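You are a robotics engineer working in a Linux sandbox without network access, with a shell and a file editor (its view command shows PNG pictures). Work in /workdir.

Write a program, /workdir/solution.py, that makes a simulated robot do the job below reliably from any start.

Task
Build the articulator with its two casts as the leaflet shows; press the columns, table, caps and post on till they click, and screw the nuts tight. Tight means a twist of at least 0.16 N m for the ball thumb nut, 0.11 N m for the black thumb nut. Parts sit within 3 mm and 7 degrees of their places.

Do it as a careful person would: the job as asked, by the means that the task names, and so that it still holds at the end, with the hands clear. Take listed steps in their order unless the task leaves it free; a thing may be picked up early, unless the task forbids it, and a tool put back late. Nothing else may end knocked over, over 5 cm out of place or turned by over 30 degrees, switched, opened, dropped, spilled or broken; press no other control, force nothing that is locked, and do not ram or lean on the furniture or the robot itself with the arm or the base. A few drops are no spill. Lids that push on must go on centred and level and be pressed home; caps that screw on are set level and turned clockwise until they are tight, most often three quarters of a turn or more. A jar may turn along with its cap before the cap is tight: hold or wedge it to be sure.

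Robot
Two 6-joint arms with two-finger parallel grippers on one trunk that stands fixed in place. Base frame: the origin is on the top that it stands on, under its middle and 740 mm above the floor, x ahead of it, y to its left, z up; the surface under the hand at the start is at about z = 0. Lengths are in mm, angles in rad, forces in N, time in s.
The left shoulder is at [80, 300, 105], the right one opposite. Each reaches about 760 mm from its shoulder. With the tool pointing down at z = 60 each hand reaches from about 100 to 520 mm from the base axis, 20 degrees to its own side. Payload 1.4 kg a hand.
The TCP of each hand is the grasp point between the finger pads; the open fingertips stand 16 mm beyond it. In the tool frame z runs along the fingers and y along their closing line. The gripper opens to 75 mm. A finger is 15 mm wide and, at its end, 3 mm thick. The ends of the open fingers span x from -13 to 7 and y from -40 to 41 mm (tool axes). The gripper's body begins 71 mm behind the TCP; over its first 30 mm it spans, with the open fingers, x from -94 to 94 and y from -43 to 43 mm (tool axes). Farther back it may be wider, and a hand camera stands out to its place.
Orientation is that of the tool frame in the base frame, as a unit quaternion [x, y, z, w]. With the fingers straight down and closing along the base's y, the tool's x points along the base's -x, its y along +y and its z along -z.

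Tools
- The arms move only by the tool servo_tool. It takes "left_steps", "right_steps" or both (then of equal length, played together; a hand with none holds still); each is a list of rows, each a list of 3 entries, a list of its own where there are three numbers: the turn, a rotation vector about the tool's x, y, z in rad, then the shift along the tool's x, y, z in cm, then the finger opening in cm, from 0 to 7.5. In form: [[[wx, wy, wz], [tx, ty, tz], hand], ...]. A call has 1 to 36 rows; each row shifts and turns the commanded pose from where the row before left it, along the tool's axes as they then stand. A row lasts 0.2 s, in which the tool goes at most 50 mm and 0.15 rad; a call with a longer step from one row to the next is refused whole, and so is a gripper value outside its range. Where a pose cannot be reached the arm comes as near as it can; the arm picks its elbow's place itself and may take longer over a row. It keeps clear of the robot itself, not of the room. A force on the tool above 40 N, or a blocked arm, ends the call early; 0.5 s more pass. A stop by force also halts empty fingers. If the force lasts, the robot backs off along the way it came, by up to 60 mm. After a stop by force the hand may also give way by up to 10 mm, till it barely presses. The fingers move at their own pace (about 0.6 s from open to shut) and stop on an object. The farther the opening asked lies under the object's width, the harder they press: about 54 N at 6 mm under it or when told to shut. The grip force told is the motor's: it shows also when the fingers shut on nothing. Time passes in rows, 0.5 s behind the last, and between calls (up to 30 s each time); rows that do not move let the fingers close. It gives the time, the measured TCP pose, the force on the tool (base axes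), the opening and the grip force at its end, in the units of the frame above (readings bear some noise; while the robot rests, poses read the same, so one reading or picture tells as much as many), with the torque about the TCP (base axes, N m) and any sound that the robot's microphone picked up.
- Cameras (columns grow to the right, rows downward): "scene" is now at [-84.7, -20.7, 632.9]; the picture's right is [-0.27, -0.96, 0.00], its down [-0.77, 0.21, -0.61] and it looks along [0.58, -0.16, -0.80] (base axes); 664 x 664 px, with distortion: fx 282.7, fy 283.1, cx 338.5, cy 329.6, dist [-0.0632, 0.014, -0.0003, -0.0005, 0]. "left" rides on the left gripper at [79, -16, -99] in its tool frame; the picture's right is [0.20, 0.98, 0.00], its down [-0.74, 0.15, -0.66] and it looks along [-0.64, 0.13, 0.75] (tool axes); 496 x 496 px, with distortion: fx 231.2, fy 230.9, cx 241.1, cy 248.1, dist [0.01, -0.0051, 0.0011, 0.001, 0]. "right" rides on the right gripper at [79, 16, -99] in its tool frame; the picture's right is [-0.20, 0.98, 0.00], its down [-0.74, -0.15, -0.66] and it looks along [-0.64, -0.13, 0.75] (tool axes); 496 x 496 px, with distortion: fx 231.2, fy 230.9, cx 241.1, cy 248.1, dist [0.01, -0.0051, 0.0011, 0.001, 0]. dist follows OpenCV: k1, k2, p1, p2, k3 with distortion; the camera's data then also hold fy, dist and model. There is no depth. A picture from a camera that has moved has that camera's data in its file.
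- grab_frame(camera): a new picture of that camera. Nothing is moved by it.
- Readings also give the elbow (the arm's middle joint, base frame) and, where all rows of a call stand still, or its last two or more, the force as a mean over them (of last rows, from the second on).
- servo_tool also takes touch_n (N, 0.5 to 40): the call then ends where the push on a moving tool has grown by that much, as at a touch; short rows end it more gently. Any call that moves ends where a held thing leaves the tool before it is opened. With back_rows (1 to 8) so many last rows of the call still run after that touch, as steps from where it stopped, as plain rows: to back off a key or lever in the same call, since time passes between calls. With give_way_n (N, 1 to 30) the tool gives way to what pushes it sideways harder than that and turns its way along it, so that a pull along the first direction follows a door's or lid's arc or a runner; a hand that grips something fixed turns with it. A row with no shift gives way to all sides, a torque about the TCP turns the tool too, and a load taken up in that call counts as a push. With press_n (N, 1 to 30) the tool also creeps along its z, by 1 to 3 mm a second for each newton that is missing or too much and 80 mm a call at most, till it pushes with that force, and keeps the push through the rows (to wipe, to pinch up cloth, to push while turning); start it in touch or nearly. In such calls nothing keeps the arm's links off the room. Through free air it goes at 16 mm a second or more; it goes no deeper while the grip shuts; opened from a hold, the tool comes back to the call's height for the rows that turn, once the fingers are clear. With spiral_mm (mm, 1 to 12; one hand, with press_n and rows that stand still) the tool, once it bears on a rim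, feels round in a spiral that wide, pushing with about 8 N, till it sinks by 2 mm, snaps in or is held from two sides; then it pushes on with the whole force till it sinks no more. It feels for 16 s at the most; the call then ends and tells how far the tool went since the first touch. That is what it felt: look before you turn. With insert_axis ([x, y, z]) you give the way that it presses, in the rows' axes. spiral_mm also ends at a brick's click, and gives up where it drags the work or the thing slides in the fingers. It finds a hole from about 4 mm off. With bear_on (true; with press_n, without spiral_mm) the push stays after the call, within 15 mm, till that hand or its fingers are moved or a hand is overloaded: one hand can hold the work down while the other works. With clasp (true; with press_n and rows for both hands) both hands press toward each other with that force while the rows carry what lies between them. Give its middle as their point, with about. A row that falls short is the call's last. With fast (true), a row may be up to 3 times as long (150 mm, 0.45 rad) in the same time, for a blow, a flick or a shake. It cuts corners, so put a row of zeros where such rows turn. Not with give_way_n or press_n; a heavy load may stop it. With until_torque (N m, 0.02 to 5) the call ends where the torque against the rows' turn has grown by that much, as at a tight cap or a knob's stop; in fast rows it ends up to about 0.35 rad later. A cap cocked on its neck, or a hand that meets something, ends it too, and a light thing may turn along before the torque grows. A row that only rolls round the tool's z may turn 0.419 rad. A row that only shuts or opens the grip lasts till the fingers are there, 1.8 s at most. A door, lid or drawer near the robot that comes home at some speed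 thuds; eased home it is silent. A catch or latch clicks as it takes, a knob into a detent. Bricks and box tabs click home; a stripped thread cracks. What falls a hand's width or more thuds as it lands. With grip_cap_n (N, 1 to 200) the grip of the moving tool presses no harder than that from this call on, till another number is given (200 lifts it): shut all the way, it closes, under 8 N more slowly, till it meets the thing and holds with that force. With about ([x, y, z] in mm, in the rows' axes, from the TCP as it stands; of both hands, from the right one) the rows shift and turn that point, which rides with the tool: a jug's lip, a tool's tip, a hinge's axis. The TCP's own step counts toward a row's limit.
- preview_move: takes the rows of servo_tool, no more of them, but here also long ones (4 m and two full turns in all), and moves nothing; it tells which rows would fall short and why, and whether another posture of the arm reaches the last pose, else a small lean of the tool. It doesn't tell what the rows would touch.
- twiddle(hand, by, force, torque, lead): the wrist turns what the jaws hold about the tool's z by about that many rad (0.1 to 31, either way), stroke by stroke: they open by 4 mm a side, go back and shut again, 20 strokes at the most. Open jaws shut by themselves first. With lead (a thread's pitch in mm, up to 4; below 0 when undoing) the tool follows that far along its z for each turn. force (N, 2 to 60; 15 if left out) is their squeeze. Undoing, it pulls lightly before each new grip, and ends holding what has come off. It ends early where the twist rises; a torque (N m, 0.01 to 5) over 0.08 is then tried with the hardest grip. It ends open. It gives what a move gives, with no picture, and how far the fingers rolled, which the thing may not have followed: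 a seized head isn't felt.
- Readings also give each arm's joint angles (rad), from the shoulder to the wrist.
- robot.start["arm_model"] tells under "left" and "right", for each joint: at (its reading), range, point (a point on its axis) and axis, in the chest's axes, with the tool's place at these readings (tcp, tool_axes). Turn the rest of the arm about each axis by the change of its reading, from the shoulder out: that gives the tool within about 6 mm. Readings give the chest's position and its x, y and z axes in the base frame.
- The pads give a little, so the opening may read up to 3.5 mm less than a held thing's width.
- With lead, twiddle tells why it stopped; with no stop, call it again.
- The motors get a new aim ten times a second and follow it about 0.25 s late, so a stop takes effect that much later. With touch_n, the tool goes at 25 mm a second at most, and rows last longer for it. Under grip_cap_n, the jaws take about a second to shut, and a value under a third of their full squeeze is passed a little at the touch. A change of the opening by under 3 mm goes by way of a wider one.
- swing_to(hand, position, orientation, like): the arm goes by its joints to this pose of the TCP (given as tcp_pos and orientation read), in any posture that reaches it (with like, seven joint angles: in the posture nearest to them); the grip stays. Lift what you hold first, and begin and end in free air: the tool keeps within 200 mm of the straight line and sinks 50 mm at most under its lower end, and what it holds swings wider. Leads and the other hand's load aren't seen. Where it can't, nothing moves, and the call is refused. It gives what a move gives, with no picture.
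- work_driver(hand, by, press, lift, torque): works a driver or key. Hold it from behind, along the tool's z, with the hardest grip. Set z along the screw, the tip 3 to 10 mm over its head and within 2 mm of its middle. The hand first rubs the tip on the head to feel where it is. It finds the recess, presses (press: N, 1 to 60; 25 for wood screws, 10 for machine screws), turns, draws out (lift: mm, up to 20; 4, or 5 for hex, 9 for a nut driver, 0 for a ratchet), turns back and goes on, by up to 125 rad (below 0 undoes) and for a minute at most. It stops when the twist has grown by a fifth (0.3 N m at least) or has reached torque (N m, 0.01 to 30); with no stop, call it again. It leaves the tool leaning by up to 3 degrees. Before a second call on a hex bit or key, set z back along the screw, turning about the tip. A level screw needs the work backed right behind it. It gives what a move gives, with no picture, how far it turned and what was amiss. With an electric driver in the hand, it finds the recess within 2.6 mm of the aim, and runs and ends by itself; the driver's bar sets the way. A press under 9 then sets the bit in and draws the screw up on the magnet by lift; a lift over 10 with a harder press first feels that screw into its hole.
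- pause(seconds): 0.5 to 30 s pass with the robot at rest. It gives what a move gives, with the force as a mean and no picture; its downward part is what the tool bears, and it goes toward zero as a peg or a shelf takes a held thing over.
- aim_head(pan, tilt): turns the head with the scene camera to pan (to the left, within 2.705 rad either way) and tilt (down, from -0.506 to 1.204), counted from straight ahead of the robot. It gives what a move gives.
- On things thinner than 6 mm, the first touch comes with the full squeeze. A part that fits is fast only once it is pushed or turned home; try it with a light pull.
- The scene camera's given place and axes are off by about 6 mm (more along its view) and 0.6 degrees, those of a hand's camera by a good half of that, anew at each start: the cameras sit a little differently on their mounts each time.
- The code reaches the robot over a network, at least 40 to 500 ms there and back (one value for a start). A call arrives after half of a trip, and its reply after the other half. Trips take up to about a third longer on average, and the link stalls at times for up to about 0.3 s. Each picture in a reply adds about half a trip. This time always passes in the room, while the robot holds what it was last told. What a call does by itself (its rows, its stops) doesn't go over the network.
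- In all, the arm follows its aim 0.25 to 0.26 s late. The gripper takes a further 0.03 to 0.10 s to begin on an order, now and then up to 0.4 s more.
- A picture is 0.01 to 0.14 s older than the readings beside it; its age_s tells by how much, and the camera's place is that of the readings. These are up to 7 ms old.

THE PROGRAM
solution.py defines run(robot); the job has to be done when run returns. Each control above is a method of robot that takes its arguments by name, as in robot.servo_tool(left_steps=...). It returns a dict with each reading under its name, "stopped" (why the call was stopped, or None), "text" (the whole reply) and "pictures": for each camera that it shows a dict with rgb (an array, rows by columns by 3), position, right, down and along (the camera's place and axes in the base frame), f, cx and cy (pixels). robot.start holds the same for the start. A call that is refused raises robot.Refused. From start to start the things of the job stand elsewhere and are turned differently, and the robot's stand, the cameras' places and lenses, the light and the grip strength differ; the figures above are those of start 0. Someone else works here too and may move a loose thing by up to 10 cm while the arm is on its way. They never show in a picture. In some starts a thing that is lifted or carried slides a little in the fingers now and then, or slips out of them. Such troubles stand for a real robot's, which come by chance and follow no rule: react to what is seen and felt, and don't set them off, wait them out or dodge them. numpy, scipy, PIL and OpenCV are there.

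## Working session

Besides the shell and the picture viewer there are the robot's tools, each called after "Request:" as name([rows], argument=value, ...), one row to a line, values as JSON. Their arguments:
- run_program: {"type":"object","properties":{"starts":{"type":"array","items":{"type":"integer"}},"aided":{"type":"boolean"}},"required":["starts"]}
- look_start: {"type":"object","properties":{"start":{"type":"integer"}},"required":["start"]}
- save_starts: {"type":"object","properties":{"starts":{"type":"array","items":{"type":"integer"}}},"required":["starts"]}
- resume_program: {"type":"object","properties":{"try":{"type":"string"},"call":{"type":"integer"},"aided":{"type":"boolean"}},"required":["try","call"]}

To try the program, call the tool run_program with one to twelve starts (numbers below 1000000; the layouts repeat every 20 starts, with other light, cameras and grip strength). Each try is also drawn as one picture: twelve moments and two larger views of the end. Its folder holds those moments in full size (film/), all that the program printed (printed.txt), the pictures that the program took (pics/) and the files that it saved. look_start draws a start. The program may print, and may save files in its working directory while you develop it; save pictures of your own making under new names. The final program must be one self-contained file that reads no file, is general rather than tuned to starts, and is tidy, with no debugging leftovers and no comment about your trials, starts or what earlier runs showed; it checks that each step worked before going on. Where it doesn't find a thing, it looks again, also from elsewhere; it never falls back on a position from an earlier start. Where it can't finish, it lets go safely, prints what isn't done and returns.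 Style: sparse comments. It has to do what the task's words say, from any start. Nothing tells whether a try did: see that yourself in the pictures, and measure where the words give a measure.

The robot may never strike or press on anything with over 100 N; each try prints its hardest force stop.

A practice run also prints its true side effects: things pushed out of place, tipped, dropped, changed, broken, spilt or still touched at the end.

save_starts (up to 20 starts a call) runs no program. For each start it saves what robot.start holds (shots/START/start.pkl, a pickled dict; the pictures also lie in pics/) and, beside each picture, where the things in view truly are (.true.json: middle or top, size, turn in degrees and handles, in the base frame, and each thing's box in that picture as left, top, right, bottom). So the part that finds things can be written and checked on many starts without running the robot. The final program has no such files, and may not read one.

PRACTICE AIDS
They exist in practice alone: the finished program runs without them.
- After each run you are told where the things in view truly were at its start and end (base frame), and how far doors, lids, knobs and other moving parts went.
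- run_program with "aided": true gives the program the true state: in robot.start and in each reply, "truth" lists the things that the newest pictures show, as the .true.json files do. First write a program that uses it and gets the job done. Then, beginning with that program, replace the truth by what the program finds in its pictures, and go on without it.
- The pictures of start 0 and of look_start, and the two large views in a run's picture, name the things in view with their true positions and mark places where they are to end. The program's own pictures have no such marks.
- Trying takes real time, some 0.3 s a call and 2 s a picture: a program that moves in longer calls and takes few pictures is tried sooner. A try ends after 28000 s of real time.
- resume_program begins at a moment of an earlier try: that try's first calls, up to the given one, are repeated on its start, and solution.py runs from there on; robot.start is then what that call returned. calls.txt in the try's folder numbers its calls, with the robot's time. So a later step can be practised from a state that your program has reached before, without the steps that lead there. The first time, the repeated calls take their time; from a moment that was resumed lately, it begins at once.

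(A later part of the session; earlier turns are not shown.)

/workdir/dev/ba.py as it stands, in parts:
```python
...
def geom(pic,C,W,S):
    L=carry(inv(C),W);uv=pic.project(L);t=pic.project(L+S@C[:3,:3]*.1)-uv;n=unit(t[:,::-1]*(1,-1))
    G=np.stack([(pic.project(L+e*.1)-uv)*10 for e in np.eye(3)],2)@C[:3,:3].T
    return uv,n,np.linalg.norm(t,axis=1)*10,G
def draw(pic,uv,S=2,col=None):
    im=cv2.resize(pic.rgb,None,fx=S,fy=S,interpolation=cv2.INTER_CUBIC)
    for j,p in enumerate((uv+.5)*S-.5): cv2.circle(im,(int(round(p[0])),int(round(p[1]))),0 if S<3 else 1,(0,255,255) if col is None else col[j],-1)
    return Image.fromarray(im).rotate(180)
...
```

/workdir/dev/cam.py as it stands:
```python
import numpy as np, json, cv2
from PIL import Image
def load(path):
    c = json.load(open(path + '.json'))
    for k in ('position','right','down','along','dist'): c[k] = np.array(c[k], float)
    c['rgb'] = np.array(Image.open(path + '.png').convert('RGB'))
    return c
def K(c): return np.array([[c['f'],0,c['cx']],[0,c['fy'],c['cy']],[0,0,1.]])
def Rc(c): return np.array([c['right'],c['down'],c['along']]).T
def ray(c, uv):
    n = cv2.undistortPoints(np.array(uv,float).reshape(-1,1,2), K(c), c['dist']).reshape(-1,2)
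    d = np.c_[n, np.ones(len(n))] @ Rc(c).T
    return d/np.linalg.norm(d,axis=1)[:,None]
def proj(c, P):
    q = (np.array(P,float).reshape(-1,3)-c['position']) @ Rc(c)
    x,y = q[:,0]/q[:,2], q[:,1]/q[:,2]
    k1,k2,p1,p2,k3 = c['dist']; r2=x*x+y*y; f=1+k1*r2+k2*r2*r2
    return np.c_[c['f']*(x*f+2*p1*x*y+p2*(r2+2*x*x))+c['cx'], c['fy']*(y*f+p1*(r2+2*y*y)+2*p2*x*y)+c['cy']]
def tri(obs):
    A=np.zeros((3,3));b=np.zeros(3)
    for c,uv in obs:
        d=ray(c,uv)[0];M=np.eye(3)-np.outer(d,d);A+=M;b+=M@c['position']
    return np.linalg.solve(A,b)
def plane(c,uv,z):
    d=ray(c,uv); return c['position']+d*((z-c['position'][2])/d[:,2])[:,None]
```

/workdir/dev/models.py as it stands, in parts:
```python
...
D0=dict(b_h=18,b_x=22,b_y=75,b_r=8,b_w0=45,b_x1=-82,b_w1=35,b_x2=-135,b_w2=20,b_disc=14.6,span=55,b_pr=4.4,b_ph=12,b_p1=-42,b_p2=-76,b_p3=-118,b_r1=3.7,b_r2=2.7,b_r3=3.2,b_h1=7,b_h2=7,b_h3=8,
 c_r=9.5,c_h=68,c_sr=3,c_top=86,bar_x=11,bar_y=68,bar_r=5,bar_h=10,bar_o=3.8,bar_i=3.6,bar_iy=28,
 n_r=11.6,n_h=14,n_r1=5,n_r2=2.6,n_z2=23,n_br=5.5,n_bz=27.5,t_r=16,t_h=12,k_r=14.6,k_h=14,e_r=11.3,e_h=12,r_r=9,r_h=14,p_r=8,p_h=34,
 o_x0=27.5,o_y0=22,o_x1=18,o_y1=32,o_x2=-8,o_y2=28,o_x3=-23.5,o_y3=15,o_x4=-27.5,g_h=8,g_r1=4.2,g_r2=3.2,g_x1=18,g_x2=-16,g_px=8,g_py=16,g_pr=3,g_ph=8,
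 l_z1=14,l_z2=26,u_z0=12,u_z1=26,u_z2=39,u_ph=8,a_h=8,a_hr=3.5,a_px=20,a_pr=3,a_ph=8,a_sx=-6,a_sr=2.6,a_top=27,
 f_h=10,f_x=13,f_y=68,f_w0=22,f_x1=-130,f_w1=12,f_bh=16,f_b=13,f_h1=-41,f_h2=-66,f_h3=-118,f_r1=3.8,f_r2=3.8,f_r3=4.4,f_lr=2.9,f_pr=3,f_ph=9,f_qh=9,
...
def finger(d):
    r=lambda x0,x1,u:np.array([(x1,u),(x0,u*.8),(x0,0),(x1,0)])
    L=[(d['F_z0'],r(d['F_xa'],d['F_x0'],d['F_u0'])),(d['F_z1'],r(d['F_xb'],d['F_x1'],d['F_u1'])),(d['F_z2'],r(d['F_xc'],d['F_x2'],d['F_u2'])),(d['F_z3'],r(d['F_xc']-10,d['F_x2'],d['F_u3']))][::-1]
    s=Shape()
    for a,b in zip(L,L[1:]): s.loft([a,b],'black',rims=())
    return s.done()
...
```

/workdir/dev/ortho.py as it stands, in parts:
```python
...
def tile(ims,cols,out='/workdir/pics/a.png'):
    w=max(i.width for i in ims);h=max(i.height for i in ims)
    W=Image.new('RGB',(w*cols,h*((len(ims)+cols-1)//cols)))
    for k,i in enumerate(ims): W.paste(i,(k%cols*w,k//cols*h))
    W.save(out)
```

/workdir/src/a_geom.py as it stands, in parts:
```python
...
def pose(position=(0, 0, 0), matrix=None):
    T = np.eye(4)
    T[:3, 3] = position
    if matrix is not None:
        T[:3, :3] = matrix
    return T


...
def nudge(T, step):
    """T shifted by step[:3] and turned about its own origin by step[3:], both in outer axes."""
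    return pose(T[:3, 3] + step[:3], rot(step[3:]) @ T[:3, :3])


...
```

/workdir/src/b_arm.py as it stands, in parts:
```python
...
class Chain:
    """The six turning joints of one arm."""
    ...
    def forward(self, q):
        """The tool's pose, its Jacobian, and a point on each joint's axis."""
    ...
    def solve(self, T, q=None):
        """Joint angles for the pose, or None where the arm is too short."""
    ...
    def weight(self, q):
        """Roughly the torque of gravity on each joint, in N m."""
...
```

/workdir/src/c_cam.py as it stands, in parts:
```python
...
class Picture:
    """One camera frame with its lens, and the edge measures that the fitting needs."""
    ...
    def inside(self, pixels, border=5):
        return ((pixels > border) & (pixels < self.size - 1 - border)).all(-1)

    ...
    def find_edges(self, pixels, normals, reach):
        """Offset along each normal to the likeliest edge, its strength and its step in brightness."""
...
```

```bash
cd /workdir/dev; cat ortho.py sheet.py; cat > t1.py <<'E'
from ba import *
from ortho import tile
L=pickle.load(open('../runs/006_start2/log.pkl','rb'));L=L['log'] if isinstance(L,dict) else L
print([(l['h'],l['last'][l['h']+'_finger_gap']) for l in L])
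ims=[]
FS=finger(D0)
for l in (L[0],L[3]):
    h=l['h'];r=l['last'];pic=Picture(l['pic']);tool=pose(r[h+'_tcp_pos'],Rotation.from_quat(r[h+'_orientation']).as_matrix())
    im=(255*(pic.rgb/255.)**.6).astype(np.uint8)
    ims.append(Image.fromarray(im).rotate(180).crop((60,0,460,300)).resize((1400,1050),Image.BICUBIC))
tile(ims,1)
E
python3 t1.py
```

```text
from cam import *
import pickle
from PIL import ImageDraw
def ortho(c,cx,cy,z,w,h,S=6,grid=10):
    X,Y=np.meshgrid(cx+h/2-np.arange(int(h*S))/S,cy+w/2-np.arange(int(w*S))/S,indexing='ij')
    uv=proj(c,np.c_[X.ravel(),Y.ravel(),np.full(X.size,z)]).reshape(*X.shape,2).astype(np.float32)
    im=cv2.remap(c['rgb'],uv[...,0],uv[...,1],cv2.INTER_CUBIC)
    im=Image.fromarray(im);d=ImageDraw.Draw(im)
    for a in range(-200,201,grid):
        for b in range(-200,201,grid):
            u,v=(w/2-b)*S,(h/2-a)*S
            d.line([u-2,v,u+2,v],fill=(0,255,255));d.line([u,v-2,u,v+2],fill=(0,255,255))
        d.text((2,(h/2-a)*S-5),str(a),fill=(255,255,0));d.text(((w/2-a)*S-6,2),str(a),fill=(255,255,0))
    return im
def tile(ims,cols,out='/workdir/pics/a.png'):
    w=max(i.width for i in ims);h=max(i.height for i in ims)
    W=Image.new('RGB',(w*cols,h*((len(ims)+cols-1)//cols)))
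    for k,i in enumerate(ims): W.paste(i,(k%cols*w,k//cols*h))
    W.save(out)
import sys,glob
from PIL import Image, ImageDraw
def sheet(fs,out,cols=4,size=496,rot=True):
    rows=(len(fs)+cols-1)//cols
    W=Image.new('RGB',(cols*size,rows*size))
    for i,f in enumerate(fs):
        im=Image.open(f).convert('RGB')
        if rot and 'scene' not in f: im=im.rotate(180)
        im=im.resize((size,size),Image.LANCZOS); ImageDraw.Draw(im).text((5,5),f.split('/')[-1],fill=(255,255,0))
        W.paste(im,((i%cols)*size,(i//cols)*size))
    W.save(out)
if __name__=='__main__':
    sheet(sys.argv[3:],'/workdir/pics/a.png',int(sys.argv[1]),int(sys.argv[2]))
[('left', 74.9), ('left', 74.9), ('left', 74.9), ('left', 74.9), ('left', 74.9), ('right', 75.2), ('right', 59.9), ('right', 45.0), ('right', 30.0), ('right', 14.9), ('right', 5.9)]
```

View /workdir/pics/a.png

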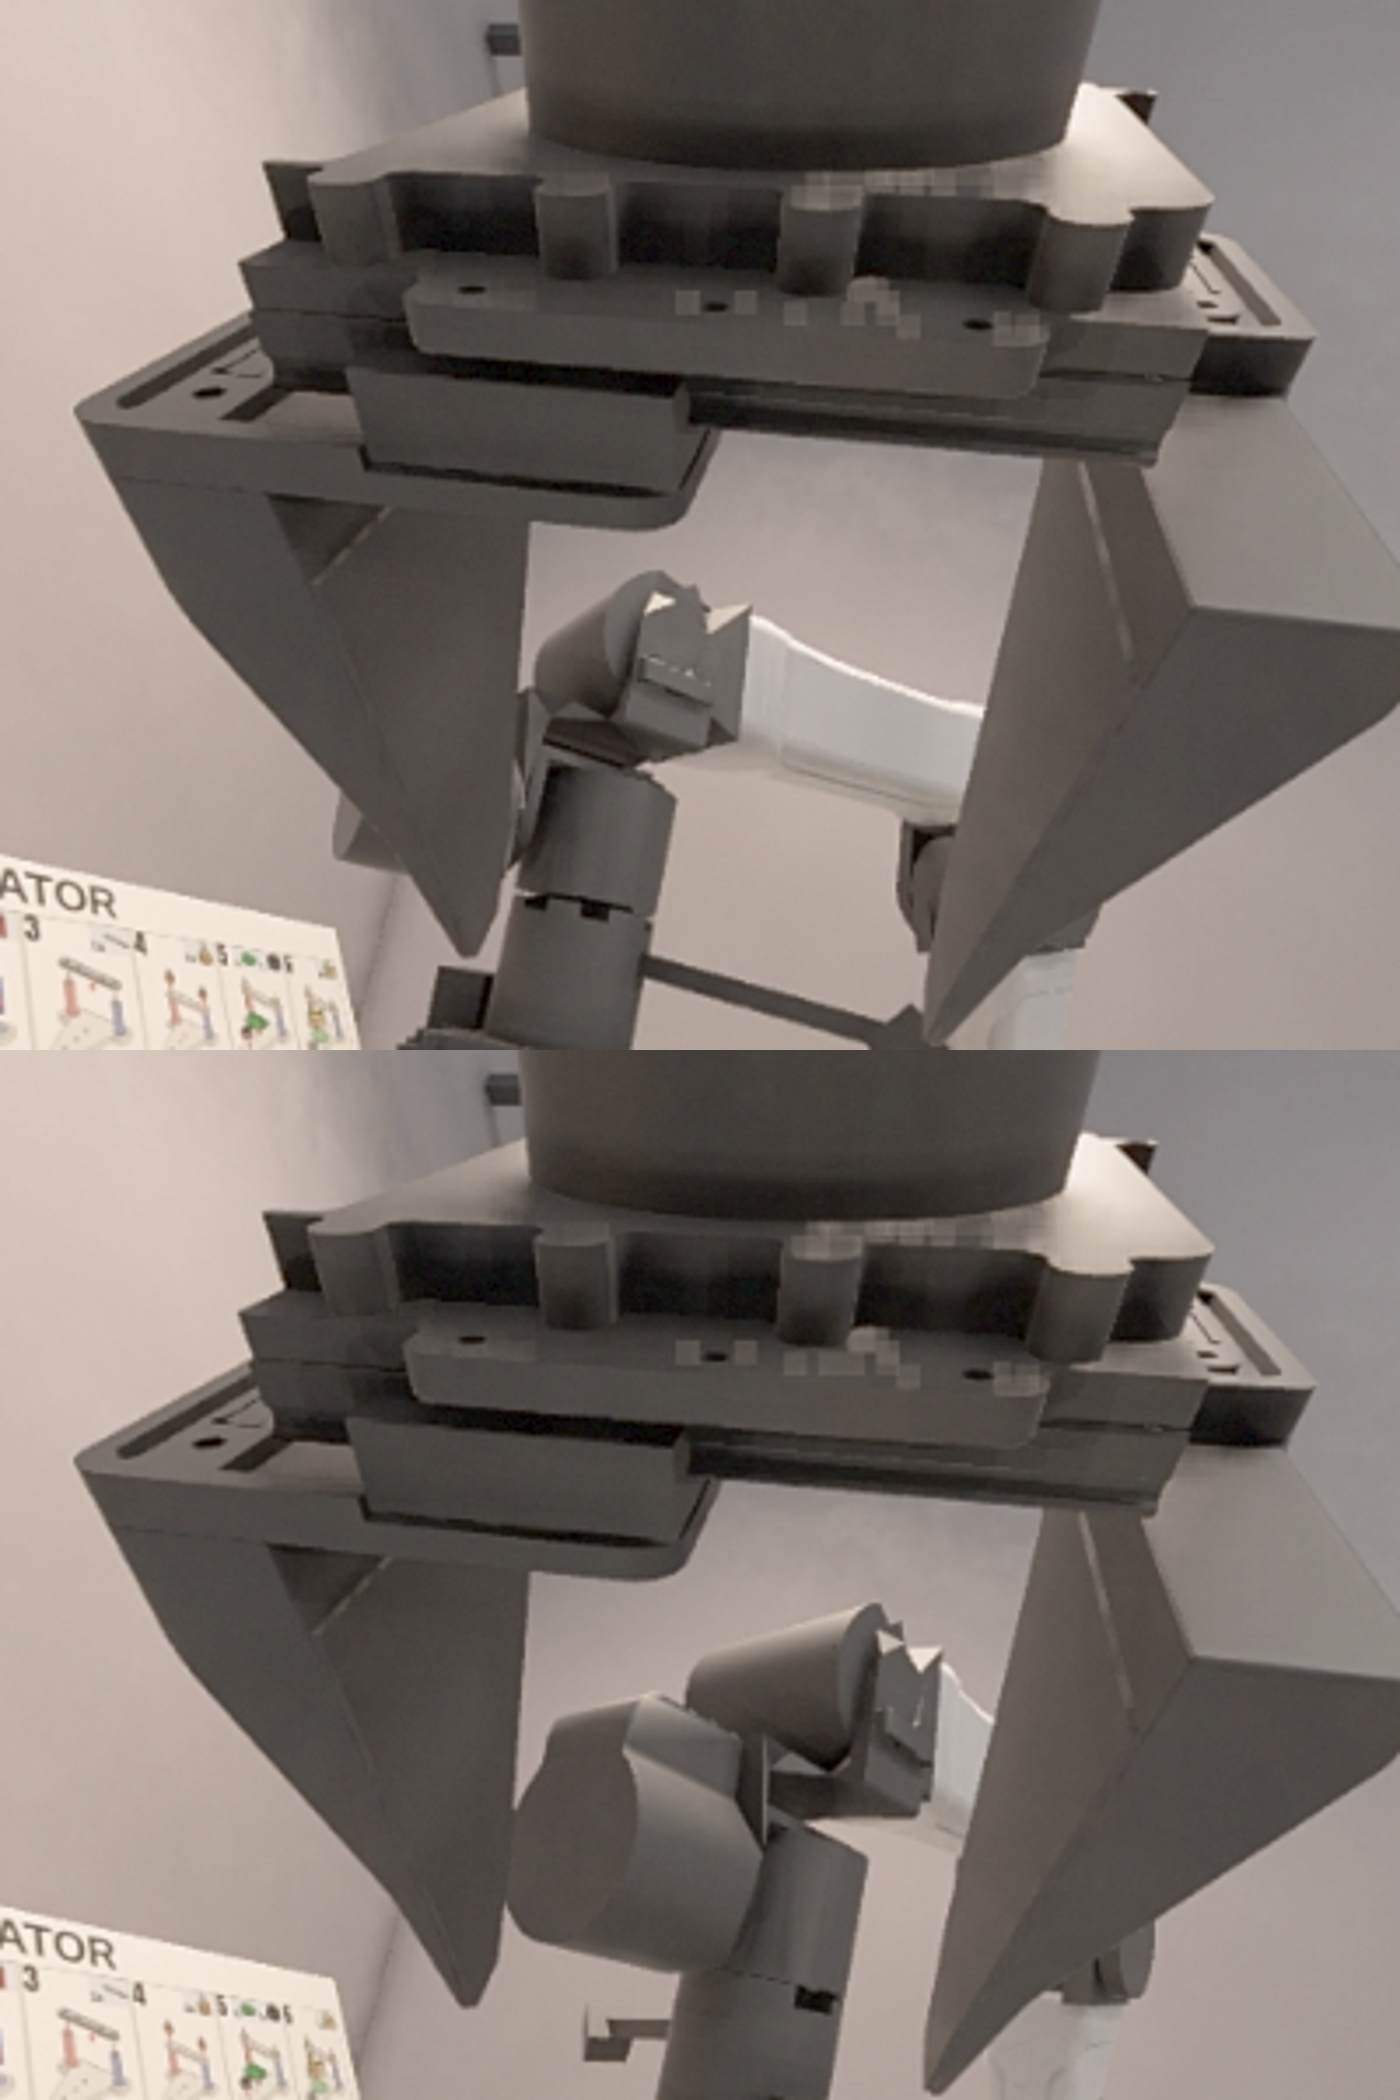

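```bash
cd /workdir/dev; cat > fing2.py <<'E'
from ba import *
from ortho import tile
F=dict(x0=5.5,xa=-3.5,u0=2.2,z0=16.3,xb=-25,zb=-11,xc=-47,x2=6,u2=23.5,z2=-48,u3=26,x3=6,xi=6,v0=0,vb=0,vc=0,xo=5.5)
def lines(d):
    P=np.array
    A0=P([d['xa'],d['v0'],d['z0']]);A1=P([d['xb'],d['vb'],d['zb']]);A2=P([d['xc'],d['vc'],-40])
    B0=P([d['xo'],d['u0'],d['z0']]);B1=P([d['x2'],d['u2'],d['z2']]);B2=P([d['x3'],d['u3'],-60])
    C0=P([d['x0'],0,d['z0']]);C1=P([d['xi'],0,-45])
    out=[]
    for a,b,n in ((A0,A1,14),(A1,A2,12),(B0,B1,40),(B1,B2,8),(C0,C1,30),(C0,B0,2)):
        s=(np.arange(n)+.5)/n;out.append(np.c_[a+(b-a)*s[:,None],np.tile((b-a)/n,(n,1)),np.full(n,len(out))])
    return np.concatenate(out)
V=[];M=[]
def add(l,g):
    h=l['h'];r=l['last'];pic=Picture(l['pic']);tool=pose(r[h+'_tcp_pos'],Rotation.from_quat(r[h+'_orientation']).as_matrix())
    V.append(dict(pic=pic,gap=r[h+'_finger_gap'],M=inv(tool)@pic.told,g=g,h=h))
g=0
for s in range(20):
    st=pickle.load(open(f'../shots/{s}/start.pkl','rb'))
    for h in HANDS: add(dict(h=h,last=st,pic=st['pictures'][h]),2*s+(h=='right'))
L=pickle.load(open('../runs/006_start2/log.pkl','rb'));L=L['log'] if isinstance(L,dict) else L
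for l in L: add(l,4+(l['h']=='right'))
print(np.array([v['M'][:3,3] for v in V[:40:2]]).std(0),V[0]['M'],V[1]['M'])
G=np.zeros((40,6));names=[k for k in F if k!='z0'];PRI=np.r_[[2.5]*3,[.006]*3]
def pts(d,gap):
    l=lines(d);l[:,1]+=gap/2;m=l*[1,-1,1,1,-1,1,1];return np.r_[l,m]
for it,reach in enumerate((12,12,10,8,6,5,4,3,3,2.5,2,2,2,2,2,2)):
    N=240+len(names);H=np.zeros((N,N));b=np.zeros(N);R=[]
    for v in V:
        C=nudge(v['M'],G[v['g']]);p=pts(F,v['gap']);uv,n,ln,Gp=geom(v['pic'],C,p[:,:3],p[:,3:6])
        o,sg,con=v['pic'].find_edges(uv,n,reach);o=o+.2*np.tanh(2*con);gg=np.einsum('ni,nij->nj',n,Gp)
        A=np.zeros((len(p),N));A[:,6*v['g']:6*v['g']+6]=-np.c_[gg,np.cross(p[:,:3]-C[:3,3],gg)]
        for j,k in enumerate(names): A[:,240+j]=((pts({**F,k:F[k]+.01},v['gap'])-p)[:,:3]*gg).sum(1)*100
        w=np.minimum(ln,4)/8/.3**2*sg**2/(sg**2+10**2)/(1+(o/(reach/3))**2)**2*v['pic'].inside(uv)
        if v['gap']<50: w=w*(p[:,6]!=1)*(p[:,6]!=0)
        if it<5: w=w*(p[:,6]!=4)
        H+=A.T@(A*w[:,None]);b+=A.T@(w*o);R.append(np.c_[o,sg,p[:,6]]);v['uv']=uv
    ix=np.arange(240);H[ix,ix]+=np.tile(1/PRI**2,40);b[ix]-=(G/PRI**2).ravel();ix=np.arange(240,N);H[ix,ix]+=1/.5**2 if it>2 else 100
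    x=np.linalg.solve(H,b);G+=x[:240].reshape(40,6)
    for k,dx in zip(names,x[240:]): F[k]+=dx
R=np.concatenate(R);print({k:round(float(v),2) for k,v in F.items()})
print([(k,np.median(abs(R[R[:,2]==k,0])).round(2),np.median(R[R[:,2]==k,1]).round(1)) for k in range(6)])
print(G[::2].mean(0),G[1::2].mean(0),G.std(0)[:3],np.degrees(G.std(0)[3:]));print(G[[4,5,14,15]][:,:3],np.degrees(G[[4,5,14,15]][:,3:]))
ims=[]
for j in (0,7,40,45,47,49):
    v=V[j];v['pic'].rgb=(255*(v['pic'].rgb/255.)**.6).astype(np.uint8);ims.append(draw(v['pic'],v['uv'],2).crop((100,150,900,650)))
tile(ims,2)
E
python3 fing2.py
```

```text
[0.24 0.19 0.26] [[  0.2   -0.74  -0.64  79.17]
 [  0.98   0.15   0.13 -16.57]
 [  0.    -0.66   0.75 -98.88]
 [  0.     0.     0.     1.  ]] [[ -0.2   -0.74  -0.64  78.74]
 [  0.98  -0.15  -0.13  16.01]
 [  0.    -0.66   0.75 -99.02]
 [  0.     0.     0.     1.  ]]
{'x0': 4.52, 'xa': -0.8, 'u0': -5.9, 'z0': 16.3, 'xb': -15.57, 'zb': 0.67, 'xc': -54.86, 'x2': 5.45, 'u2': 23.77, 'z2': -49.28, 'u3': 30.86, 'x3': -1.25, 'xi': 9.93, 'v0': -0.5, 'vb': -0.56, 'vc': 2.56, 'xo': 7.59}
[(0, np.float64(0.14), np.float64(56.5)), (1, np.float64(0.11), np.float64(70.4)), (2, np.float64(0.27), np.float64(43.0)), (3, np.float64(0.35), np.float64(47.8)), (4, np.float64(0.52), np.float64(4.9)), (5, np.float64(0.76), np.float64(2.4))]
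[-0.25  0.88 -0.54 -0.   -0.    0.  ] [ 0.32  0.15 -1.14 -0.01  0.   -0.  ] [3.06 1.93 3.43] [0.42 0.38 0.26]
[[-3.9   4.22 -1.28]
 [ 2.69 -0.81  0.24]
 [-0.12  3.2  -3.56]
 [ 0.96 -1.09  0.66]] [[ 0.11  0.08 -0.12]
 [ 0.3  -0.58 -0.46]
 [-0.63 -0.58  0.31]
 [-0.3  -0.33 -0.3 ]]
```

View /workdir/pics/a.png

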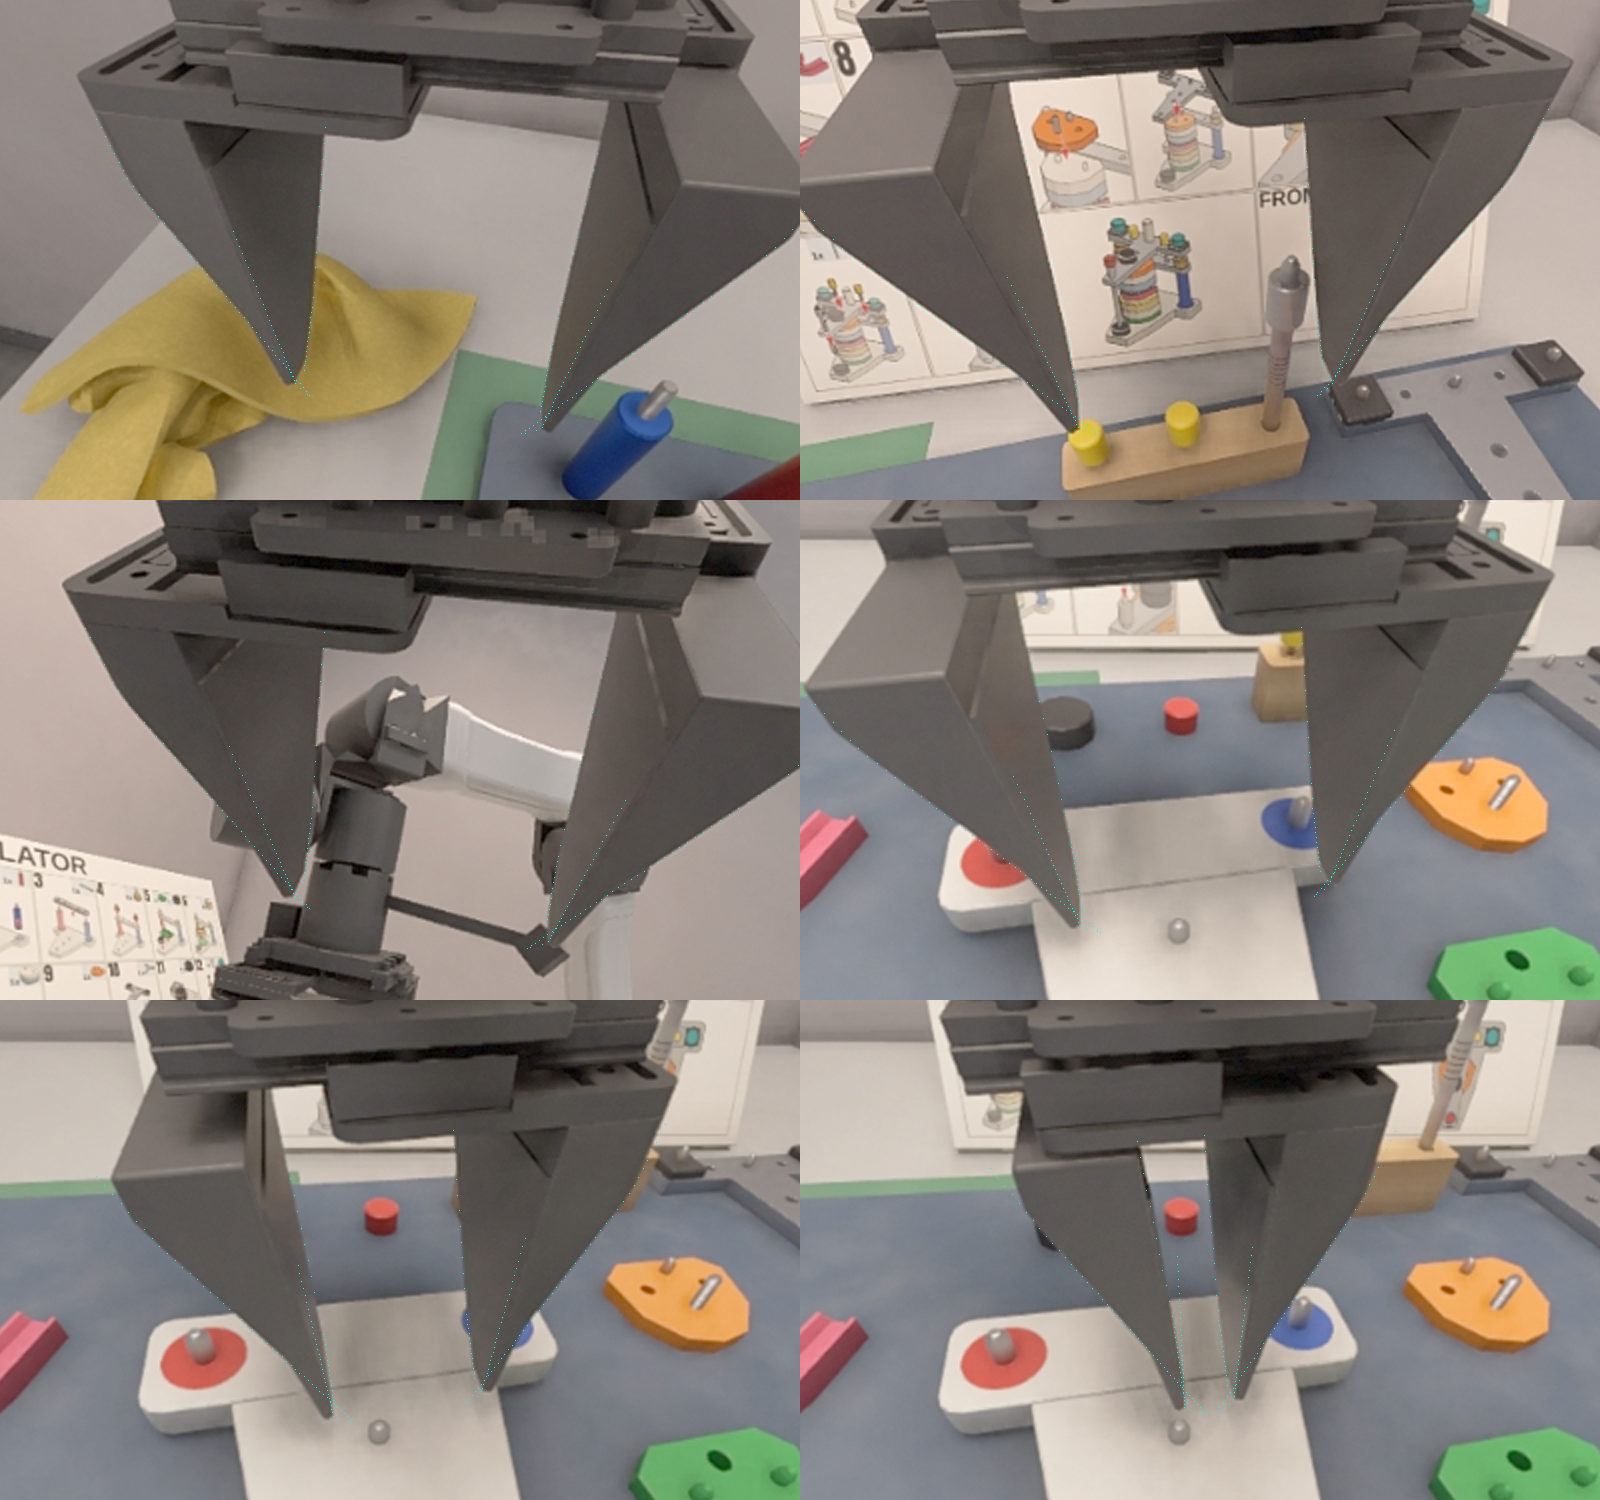

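```bash
cd /workdir/dev; python3 - <<'E'
s=open('fing2.py').read()
s=s.replace("F=dict(x0=5.5,xa=-3.5,u0=2.2,z0=16.3,xb=-25,zb=-11,xc=-47,x2=6,u2=23.5,z2=-48,u3=26,x3=6,xi=6,v0=0,vb=0,vc=0,xo=5.5)","F=dict(x0=5.5,xa=-3.5,u0=2.2,z0=16.3,xb=-14,zb=2,xc=-50,x2=5.5,u2=23.7,z2=-49,u3=26,x3=5.5,xi=6,v0=0,vb=0,vc=0,xo=5.5,x1=5.5,u1=7.2,z1=-11)")
s=s.replace("B1=P([d['x2']","Bk=P([d['x1'],d['u1'],d['z1']]);B1=P([d['x2']").replace("(B0,B1,40),(B1,B2,8),(C0,C1,30),(C0,B0,2)","(Bk,B1,30),(B1,B2,8),(C0,C1,30),(C0,B0,2),(B0,Bk,16)").replace("range(6)])","range(7)])")
s=s.replace("if k!='z0']","if k not in ('z0','v0','vb','vc')]").replace("for j in (0,7,40,45,47,49):","for j in (0,7,40,47):").replace("v['uv'],2).crop((100,150,900,650))","v['uv'],4).crop((700,750,1500,1200))")
open('fing2.py','w').write(s)
E
python3 fing2.py | tail -n 9
```

```text
[(0, np.float64(0.11), np.float64(56.2)), (1, np.float64(0.32), np.float64(65.8)), (2, np.float64(0.11), np.float64(76.3)), (3, np.float64(0.43), np.float64(44.3)), (4, np.float64(0.46), np.float64(4.4)), (5, np.float64(0.17), np.float64(35.1)), (6, np.float64(0.11), np.float64(55.4))]
[-0.11  0.01  0.21 -0.   -0.   -0.  ] [ 0.54  0.57 -0.02 -0.    0.   -0.  ] [3.14 2.43 3.36] [0.65 0.5  0.38]
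[[ 3.79 -9.75  0.16]
 [ 2.05 -1.16  0.13]
 [-0.46  2.91 -2.76]
 [ 0.8  -1.14  1.49]] [[-3.72 -2.41 -2.11]
 [ 0.11  0.06 -0.55]
 [-0.56 -0.39  0.15]
 [-0.46 -0.23 -0.26]]
```

View /workdir/pics/a.png

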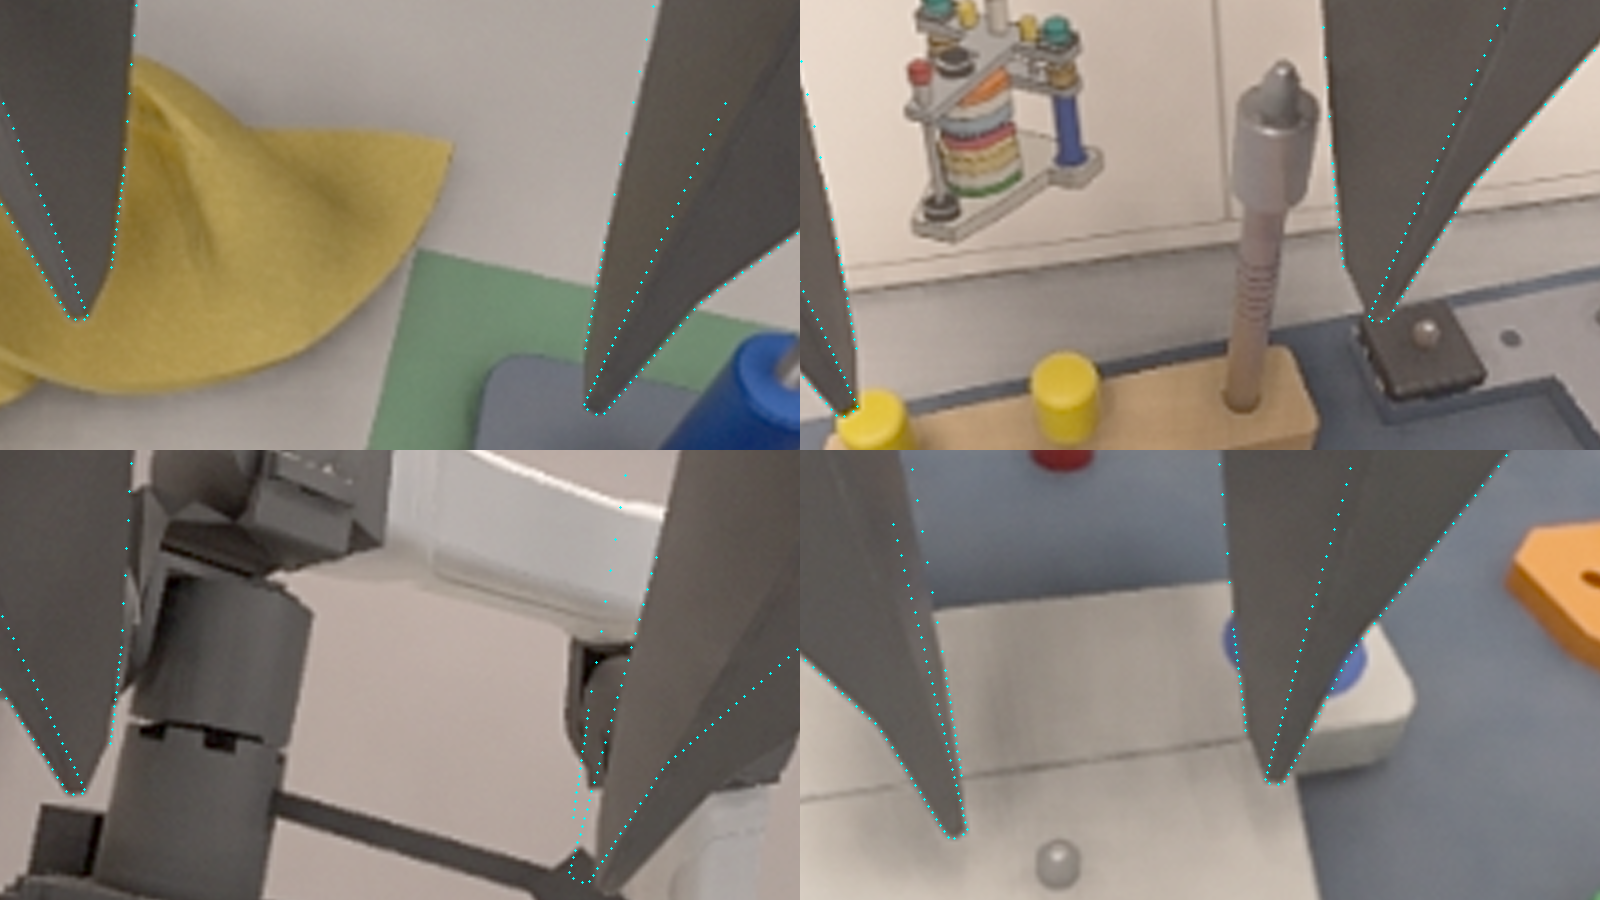

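```bash
cd /workdir/dev; python3 - <<'E'
s=open('fing2.py').read()
s=s.replace("for l in L: add","for l in L[5:]: add").replace("z1=-11)","z1=-11,xd=-26,zd=-11,xe=-40,ze=-28)")
s=s.replace("A2=P([d['xc'],d['vc'],-40])","A2=P([d['xd'],0,d['zd']]);A3=P([d['xe'],0,d['ze']]);A4=P([d['xc'],0,-40])").replace("(A1,A2,12)","(A1,A2,8)").replace("(B0,Bk,16)","(B0,Bk,16),(A2,A3,8),(A3,A4,5)").replace("range(7)])","range(9)])")
s=s.replace("(p[:,6]!=1)*(p[:,6]!=0)","(p[:,6]!=1)*(p[:,6]!=0)*(p[:,6]<7)").replace("(0,7,40,47)","(0,7,40,43)").replace("print([(k,np.median(abs(R[R[:,2]==k,0])).round(2),np.median(R[R[:,2]==k,1]).round(1))","print([(k,float(np.median(abs(R[R[:,2]==k,0])).round(2)))")
s=s.replace("(12,12,10,8,6,5,4,3,3,2.5,2,2,2,2,2,2)","(12,12,10,8,6,5,4,3,3,2.5)+(2,)*16")
open('fing2.py','w').write(s)
E
python3 fing2.py | tail -n 10
```

```text
{'x0': 4.43, 'xa': -5.7, 'u0': 2.59, 'z0': 16.3, 'xb': -17.88, 'zb': 2.52, 'xc': -45.72, 'x2': 10.99, 'u2': 18.32, 'z2': -50.69, 'u3': 27.19, 'x3': 2.8, 'xi': 10.4, 'v0': 0.0, 'vb': 0.0, 'vc': 0.0, 'xo': 5.78, 'x1': 8.65, 'u1': 5.88, 'z1': -14.67, 'xd': -26.8, 'zd': -11.25, 'xe': -38.65, 'ze': -29.24}
[(0, 0.11), (1, 0.15), (2, 0.11), (3, 0.38), (4, 0.37), (5, 0.51), (6, 0.13), (7, 0.15), (8, 0.4)]
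[-0.83  1.67  0.45  0.01 -0.   -0.  ] [ 0.19 -0.25  0.24 -0.01  0.    0.  ] [2.92 2.06 3.37] [0.76 0.27 0.25]
[[-3.61  4.35  0.45]
 [ 0.63 -2.1  -0.84]
 [-0.73  3.68 -2.33]
 [ 0.28 -2.03  1.65]] [[ 0.68 -0.01 -0.56]
 [-0.83  0.53 -0.08]
 [-0.02 -0.48 -0.05]
 [-1.12 -0.25 -0.02]]
```

```bash
cd /workdir/dev; python3 - <<'E'
s=open('fing2.py').read()
s=s.replace("if it<5: w=w*(p[:,6]!=4)","w=w*~np.isin(p[:,6],(3,4,8))")
s=s.replace("(2,)*16","(2,)*25")
s+="""
for j in range(40,46):
    v=V[j];C=nudge(v['M'],G[v['g']]);p=pts(F,v['gap']);uv,n,ln,Gp=geom(v['pic'],C,p[:,:3],p[:,3:6]);o,sg,con=v['pic'].find_edges(uv,n,3)
    print(v['gap'],[[float(np.median(o[(p[:,6]==k)&(p[:,1]*s>0)]).round(2)) for k in (0,1,7,2,6,5)] for s in (1,-1)])
"""
open('fing2.py','w').write(s)
E
python3 fing2.py | tail -n 17
```

```text
 [  0.     0.     0.     1.  ]]
{'x0': 5.0, 'xa': -4.73, 'u0': 2.6, 'z0': 16.3, 'xb': -17.03, 'zb': 2.86, 'xc': -50.0, 'x2': 6.21, 'u2': 23.28, 'z2': -49.38, 'u3': 26.0, 'x3': 5.5, 'xi': 6.0, 'v0': 0.0, 'vb': 0.0, 'vc': 0.0, 'xo': 6.03, 'x1': 6.35, 'u1': 7.41, 'z1': -11.65, 'xd': -25.98, 'zd': -10.11, 'xe': -39.37, 'ze': -28.44}
[(0, 0.11), (1, 0.14), (2, 0.09), (3, 1.06), (4, 0.83), (5, 0.16), (6, 0.1), (7, 0.53), (8, 0.66)]
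[-0.66  0.32  0.25 -0.    0.   -0.  ] [ 0.66  1.19  0.37 -0.   -0.    0.  ] [3.11 2.02 3.32] [0.22 0.21 0.21]
[[-3.69  3.35 -0.15]
 [ 2.05 -1.22 -0.12]
 [-0.71  2.59 -2.7 ]
 [ 0.3  -0.17  1.72]] [[ 0.12  0.2  -0.49]
 [ 0.1   0.05 -0.56]
 [-0.63 -0.33  0.03]
 [-0.29 -0.14  0.14]]
75.2 [[0.12, 0.34, 0.97, -0.4, -0.3, -0.5], [-0.4, -0.03, -0.13, 0.37, 0.29, 0.65]]
59.9 [[0.54, 0.81, 1.5, 0.2, 0.26, -0.17], [-0.05, -0.24, -0.3, 0.23, 0.23, 0.17]]
45.0 [[0.35, 0.55, 2.06, -0.01, 0.17, -0.2], [-0.13, -0.16, -0.55, 0.03, 0.06, 0.44]]
30.0 [[0.4, 0.66, 2.44, -0.01, 0.23, -0.04], [-0.23, -0.18, -0.85, 0.04, 0.02, 0.3]]
14.9 [[-1.27, -0.46, 0.52, 0.04, 0.36, -0.39], [-0.13, -0.31, -1.19, -0.02, -0.06, 0.42]]
5.9 [[-3.01, 0.27, 0.45, -0.15, 0.26, -0.15], [0.15, -0.31, -1.54, -0.16, -0.18, 0.37]]
```

```bash
cd /workdir/dev; cat > t2.py <<'E'
from ba import *
exec(open('/workdir/src/b_arm.py').read())
st=pickle.load(open('../shots/2/start.pkl','rb'))
CH={h:Chain(st['arm_model'][h],np.array([0,0,105.])) for h in HANDS}
V=pickle.load(open('V.pkl','rb'))
import matplotlib;matplotlib.use('Agg');import matplotlib.pyplot as plt
E
python3 t2.py 2>&1 | tail -1; cat > t2.py <<'E'
from ba import *
exec(open('/workdir/src/b_arm.py').read())
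st=pickle.load(open('../shots/2/start.pkl','rb'))
CH={h:Chain(st['arm_model'][h],np.array([0,0,105.])) for h in HANDS}
V=pickle.load(open('V.pkl','rb'))
print(CH['left'].axis,CH['right'].axis,CH['left'].point)
for g in (2,3):
    vs=[v for v in V if v['g']==g]
    for a,v in zip(vs,vs[1:]):
        ch=CH[v['h']];T,J,_=ch.forward(v['q'])
        print(g,v['n'],'dq',np.degrees(v['q']-a['q']).round(0),'tau',ch.weight(v['q']).round(1)[1:5],'e',np.degrees(v['e']).round(2),'fr',(J.T@np.r_[np.array(v['f'])/1000,v['m']]).round(1))
E
python3 t2.py
```

```text
ModuleNotFoundError: No module named 'matplotlib'
[[ 0.    0.   -1.  ]
 [ 0.01  1.    0.  ]
 [ 0.01  1.    0.  ]
 [ 0.01  1.    0.  ]
 [ 1.   -0.01  0.  ]
 [-0.    0.01  1.  ]] [[ 0.    0.    1.  ]
 [-0.21  0.98  0.  ]
 [-0.21  0.98  0.  ]
 [-0.21  0.98  0.  ]
 [-0.98 -0.21 -0.01]
 [ 0.    0.01 -1.  ]] [[ 60.  300.   64.1]
 [ 80.  299.9 105. ]
 [190.4 299.3 344.8]
 [441.2 297.9 372.1]
 [480.8 297.7 298.2]
 [441.3 297.7 262.8]]
2 556 dq [ 0.  2. -1. 12. -4.  1.] tau [ 8.6  5.7  0.6 -0. ] e [ 0.12 -0.05 -0.1  -0.05  0.02 -0.09] fr [ 0.2 -0.4 -1.6 -1.3 -0.   0. ]
2 1051 dq [ 2. -6. 14.  2. -3.  2.] tau [ 7.5  5.5  0.3 -0. ] e [-0.16  0.04 -0.22 -0.08 -0.06 -0.02] fr [-0.5 -0.2 -1.6 -1.3  0.3  0. ]
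2 888 dq [  1.  -1.  16. -14.  -0.   1.] tau [ 7.2  5.4  0.3 -0. ] e [-0.18 -0.01 -0.18  0.01 -0.07 -0.01] fr [-0.3 -0.6 -1.7 -1.1  0.2 -0. ]
2 1022 dq [ 2. -8. 11. -4. -0.  2.] tau [6.  5.3 0.3 0. ] e [-0.19 -0.08 -0.01 -0.04 -0.04 -0.05] fr [-0.1 -0.3 -1.7 -1.2  0.1  0. ]
2 824 dq [ 13.  -8.   6.   2.  -0. -46.] tau [ 4.9  5.4  0.3 -0. ] e [-0.23 -0.15  0.09  0.14  0.14 -0.1 ] fr [ 0.2 -0.4 -1.6 -1.1 -0.  -0. ]
2 835 dq [-19.   4.  -4.   0.   0.  90.] tau [5.5 5.3 0.3 0. ] e [ 0.48  0.26  0.01 -0.32  0.28 -0.05] fr [ 0.2 -0.  -0.6 -0.5 -0.1  0. ]
2 907 dq [ 21. -34.  28. -37.  28. -39.] tau [ 1.9  6.5  1.4 -0.2] e [-0.16  0.05  0.43 -0.38 -0.29  0.01] fr [-0.4 -0.3 -0.2  0.1  0.2 -0.1]
2 805 dq [ -9.  13. -12.   5.  -9.  -3.] tau [ 3.6  6.4  1.3 -0.2] e [ 0.05 -0.1   0.29 -0.15 -0.34 -0.04] fr [ 0.4  0.2  0.1 -0.1 -0.3  0.2]
2 604 dq [ -1.   1. -12.  11.  -1.  -1.] tau [ 3.8  6.5  1.3 -0.1] e [ 0.21 -0.09  0.15  0.04 -0.24  0.07] fr [ 0.2  0.8  1.8  0.9 -0.2  0.1]
2 174 dq [ -7.  12.  -7. -16.  -1.  -8.] tau [ 5.8  6.7  1.5 -0.1] e [ 0.08  0.19 -0.1  -0.14  0.01  0.01] fr [ 0.   0.8  2.5  1.7  0.1 -0. ]
2 1489 dq [ 14.  29. -38.  56. -16.  -9.] tau [ 8.9  5.5  0.3 -0. ] e [ 0.14 -0.09  0.06 -0.22  0.55  0.02] fr [-0.2  0.5  2.1  1.7  0.2 -0. ]
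2 987 dq [ -1.  13.  -1. -11.  -0.  28.] tau [10.5  5.5  0.3  0. ] e [ 0.1   0.04 -0.34  0.24  0.14 -0.06] fr [ 0.2  1.1  2.5  1.9  0.1 -0.3]
2 905 dq [ 12.  -3.   5.  -2.  -0. -57.] tau [10.1  5.4  0.3 -0. ] e [ 0.06 -0.01 -0.04  0.27  0.14  0.18] fr [ 0.3 -0.9 -2.3 -1.7 -0.1 -0.1]
2 1050 dq [-13.  -8.  12.  -4.   0.  97.] tau [9.  5.4 0.3 0. ] e [ 0.09  0.33 -0.52  0.66 -0.04 -0.03] fr [-0.1 -0.6 -2.4 -1.8 -0.1  0.3]
2 1169 dq [ 11.  -7.   9.  -2.  -0. -28.] tau [8.  5.3 0.3 0. ] e [-0.2  -0.3   0.25  0.03  0.19 -0.2 ] fr [ 0.   0.2  0.2 -0.   0.   0.1]
2 862 dq [ 12.  -1.   2.  -1.   0. -58.] tau [ 7.9  5.3  0.3 -0. ] e [-0.25  0.18  0.13 -0.09 -0.09  0.29] fr [-0.1 -0.4 -1.7 -1.2  0.1 -0.1]
2 1162 dq [ -5.  17. -29.  12.   0.  15.] tau [10.3  5.5  0.3 -0. ] e [-0.27  0.16 -0.18  0.    0.11 -0.28] fr [ 0.   0.7  2.5  2.1 -0.  -0. ]
2 1620 dq [  6. -14.  19. -33.   4.   5.] tau [ 9.2  6.3  1.1 -0. ] e [-0.1  -0.02 -0.14  0.16 -0.25  0.06] fr [-0.  -0.4 -2.3 -1.8  0.  -0. ]
3 246 dq [ 4.  3. -1. -9. 24. 14.] tau [ 9.   6.2  1.1 -0.3] e [ 0.01  0.28 -0.09 -0.13 -0.07 -0.16] fr [-0.3 -0.2  0.7  0.8  0.1 -0.2]
3 1223 dq [ -2.  11. -23.  47. -19.  50.] tau [ 9.6  5.5  0.3 -0.2] e [ 0.45  0.08 -0.57  0.09  0.41 -0.15] fr [ 0.3 -0.3 -0.9 -0.7  0.   0.1]
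3 1246 dq [ 17. -36.  54. -55.  17. -55.] tau [ 5.2  6.2  1.2 -0.3] e [ 0.17 -0.57  0.26  0.46 -0.27  0.05] fr [ 0.6 -0.3 -1.7 -1.1 -0.4  0.2]
3 1412 dq [ 2. -9.  7.  3.  1.  2.] tau [ 4.   6.2  1.2 -0.3] e [0.19 0.37 0.08 0.09 0.43 0.31] fr [ 0.3 -0.2 -1.1 -0.9 -0.2  0.2]
3 1669 dq [-16. -21.  11.   1. -10. -15.] tau [ 1.6  6.5  1.4 -0.2] e [-0.19  0.22  0.21 -0.28 -0.18 -0.17] fr [ 0.6 -0.6 -1.7 -1.  -0.2  0.2]
3 1502 dq [-38.  -4.  -2.   5. -28. -26.] tau [ 1.2  6.7  1.5 -0. ] e [-0.16  0.01  0.27 -0.23 -0.07 -0.02] fr [ 0.3  0.4  0.9  0.3 -0.2  0.1]
3 1188 dq [-33.   6.  -4.   3. -23. -25.] tau [1.7 6.5 1.3 0.2] e [ 0.13 -0.04  0.38 -0.35  0.06  0.24] fr [ 0.6  0.7  1.9  1.1 -0.3  0.2]
3 558 dq [ 13.  29. -15. -17.   8.  10.] tau [5.7 6.4 1.4 0.1] e [-0.15 -0.01 -0.08  0.19 -0.04  0.03] fr [-0.2  0.7  2.   1.3  0.1  0. ]
3 276 dq [  2.  24. -33.  23.   5.  -1.] tau [9.1 6.3 1.1 0.1] e [-0.14 -0.4  -0.18  0.21  0.02  0.17] fr [ 0.3  1.1  2.4  1.5 -0.1  0.2]
3 835 dq [  3. -41.  17.  23.   1.   2.] tau [2.9 6.1 1.1 0.1] e [-0.17  0.03 -0.26  0.36 -0.14 -0.02] fr [-0.2 -0.2 -1.1 -0.8  0.1 -0.1]
3 8 dq [ 26.  35. -32.  -8.  14.  22.] tau [ 8.2  6.3  1.2 -0.1] e [ 0.  0. -0.  0.  0. -0.] fr [-0.2  1.2  2.6  1.9  0.  -0.1]
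3 1376 dq [ 35. -16.  17.  11.  15.  33.] tau [ 5.6  6.   0.9 -0.2] e [ 0.08 -0.44  0.04  0.27 -0.01 -0.3 ] fr [ 0.2 -0.2 -1.2 -1.  -0.1  0.1]
3 1539 dq [ 11.   9.  20. -45. -10. -28.] tau [ 7.3  6.3  1.3 -0.1] e [ 0.12  0.15 -0.14  0.02  0.13 -0.15] fr [-0.1 -0.7 -1.7 -1.   0.   0.1]
3 1284 dq [ -6.  17. -23.  14. -15. -21.] tau [9.7 6.2 1.1 0. ] e [ 0.05  0.21 -0.18 -0.05  0.22  0.12] fr [ 0.4  1.2  3.   2.  -0.1  0.1]
3 827 dq [ 15.  19. -28.  39.   4. -16.] tau [11.3  5.5  0.3  0. ] e [-0.1   0.02 -0.05 -0.19 -0.01 -0.01] fr [-0.1  1.2  2.7  2.1 -0.1  0.2]
3 1112 dq [-11.  -9.  15.  -6.   0.  48.] tau [10.2  5.4  0.3  0. ] e [ 0.05  0.    0.02  0.1  -0.13 -0.28] fr [-0.1 -0.5 -1.9 -1.5 -0.   0.1]
```

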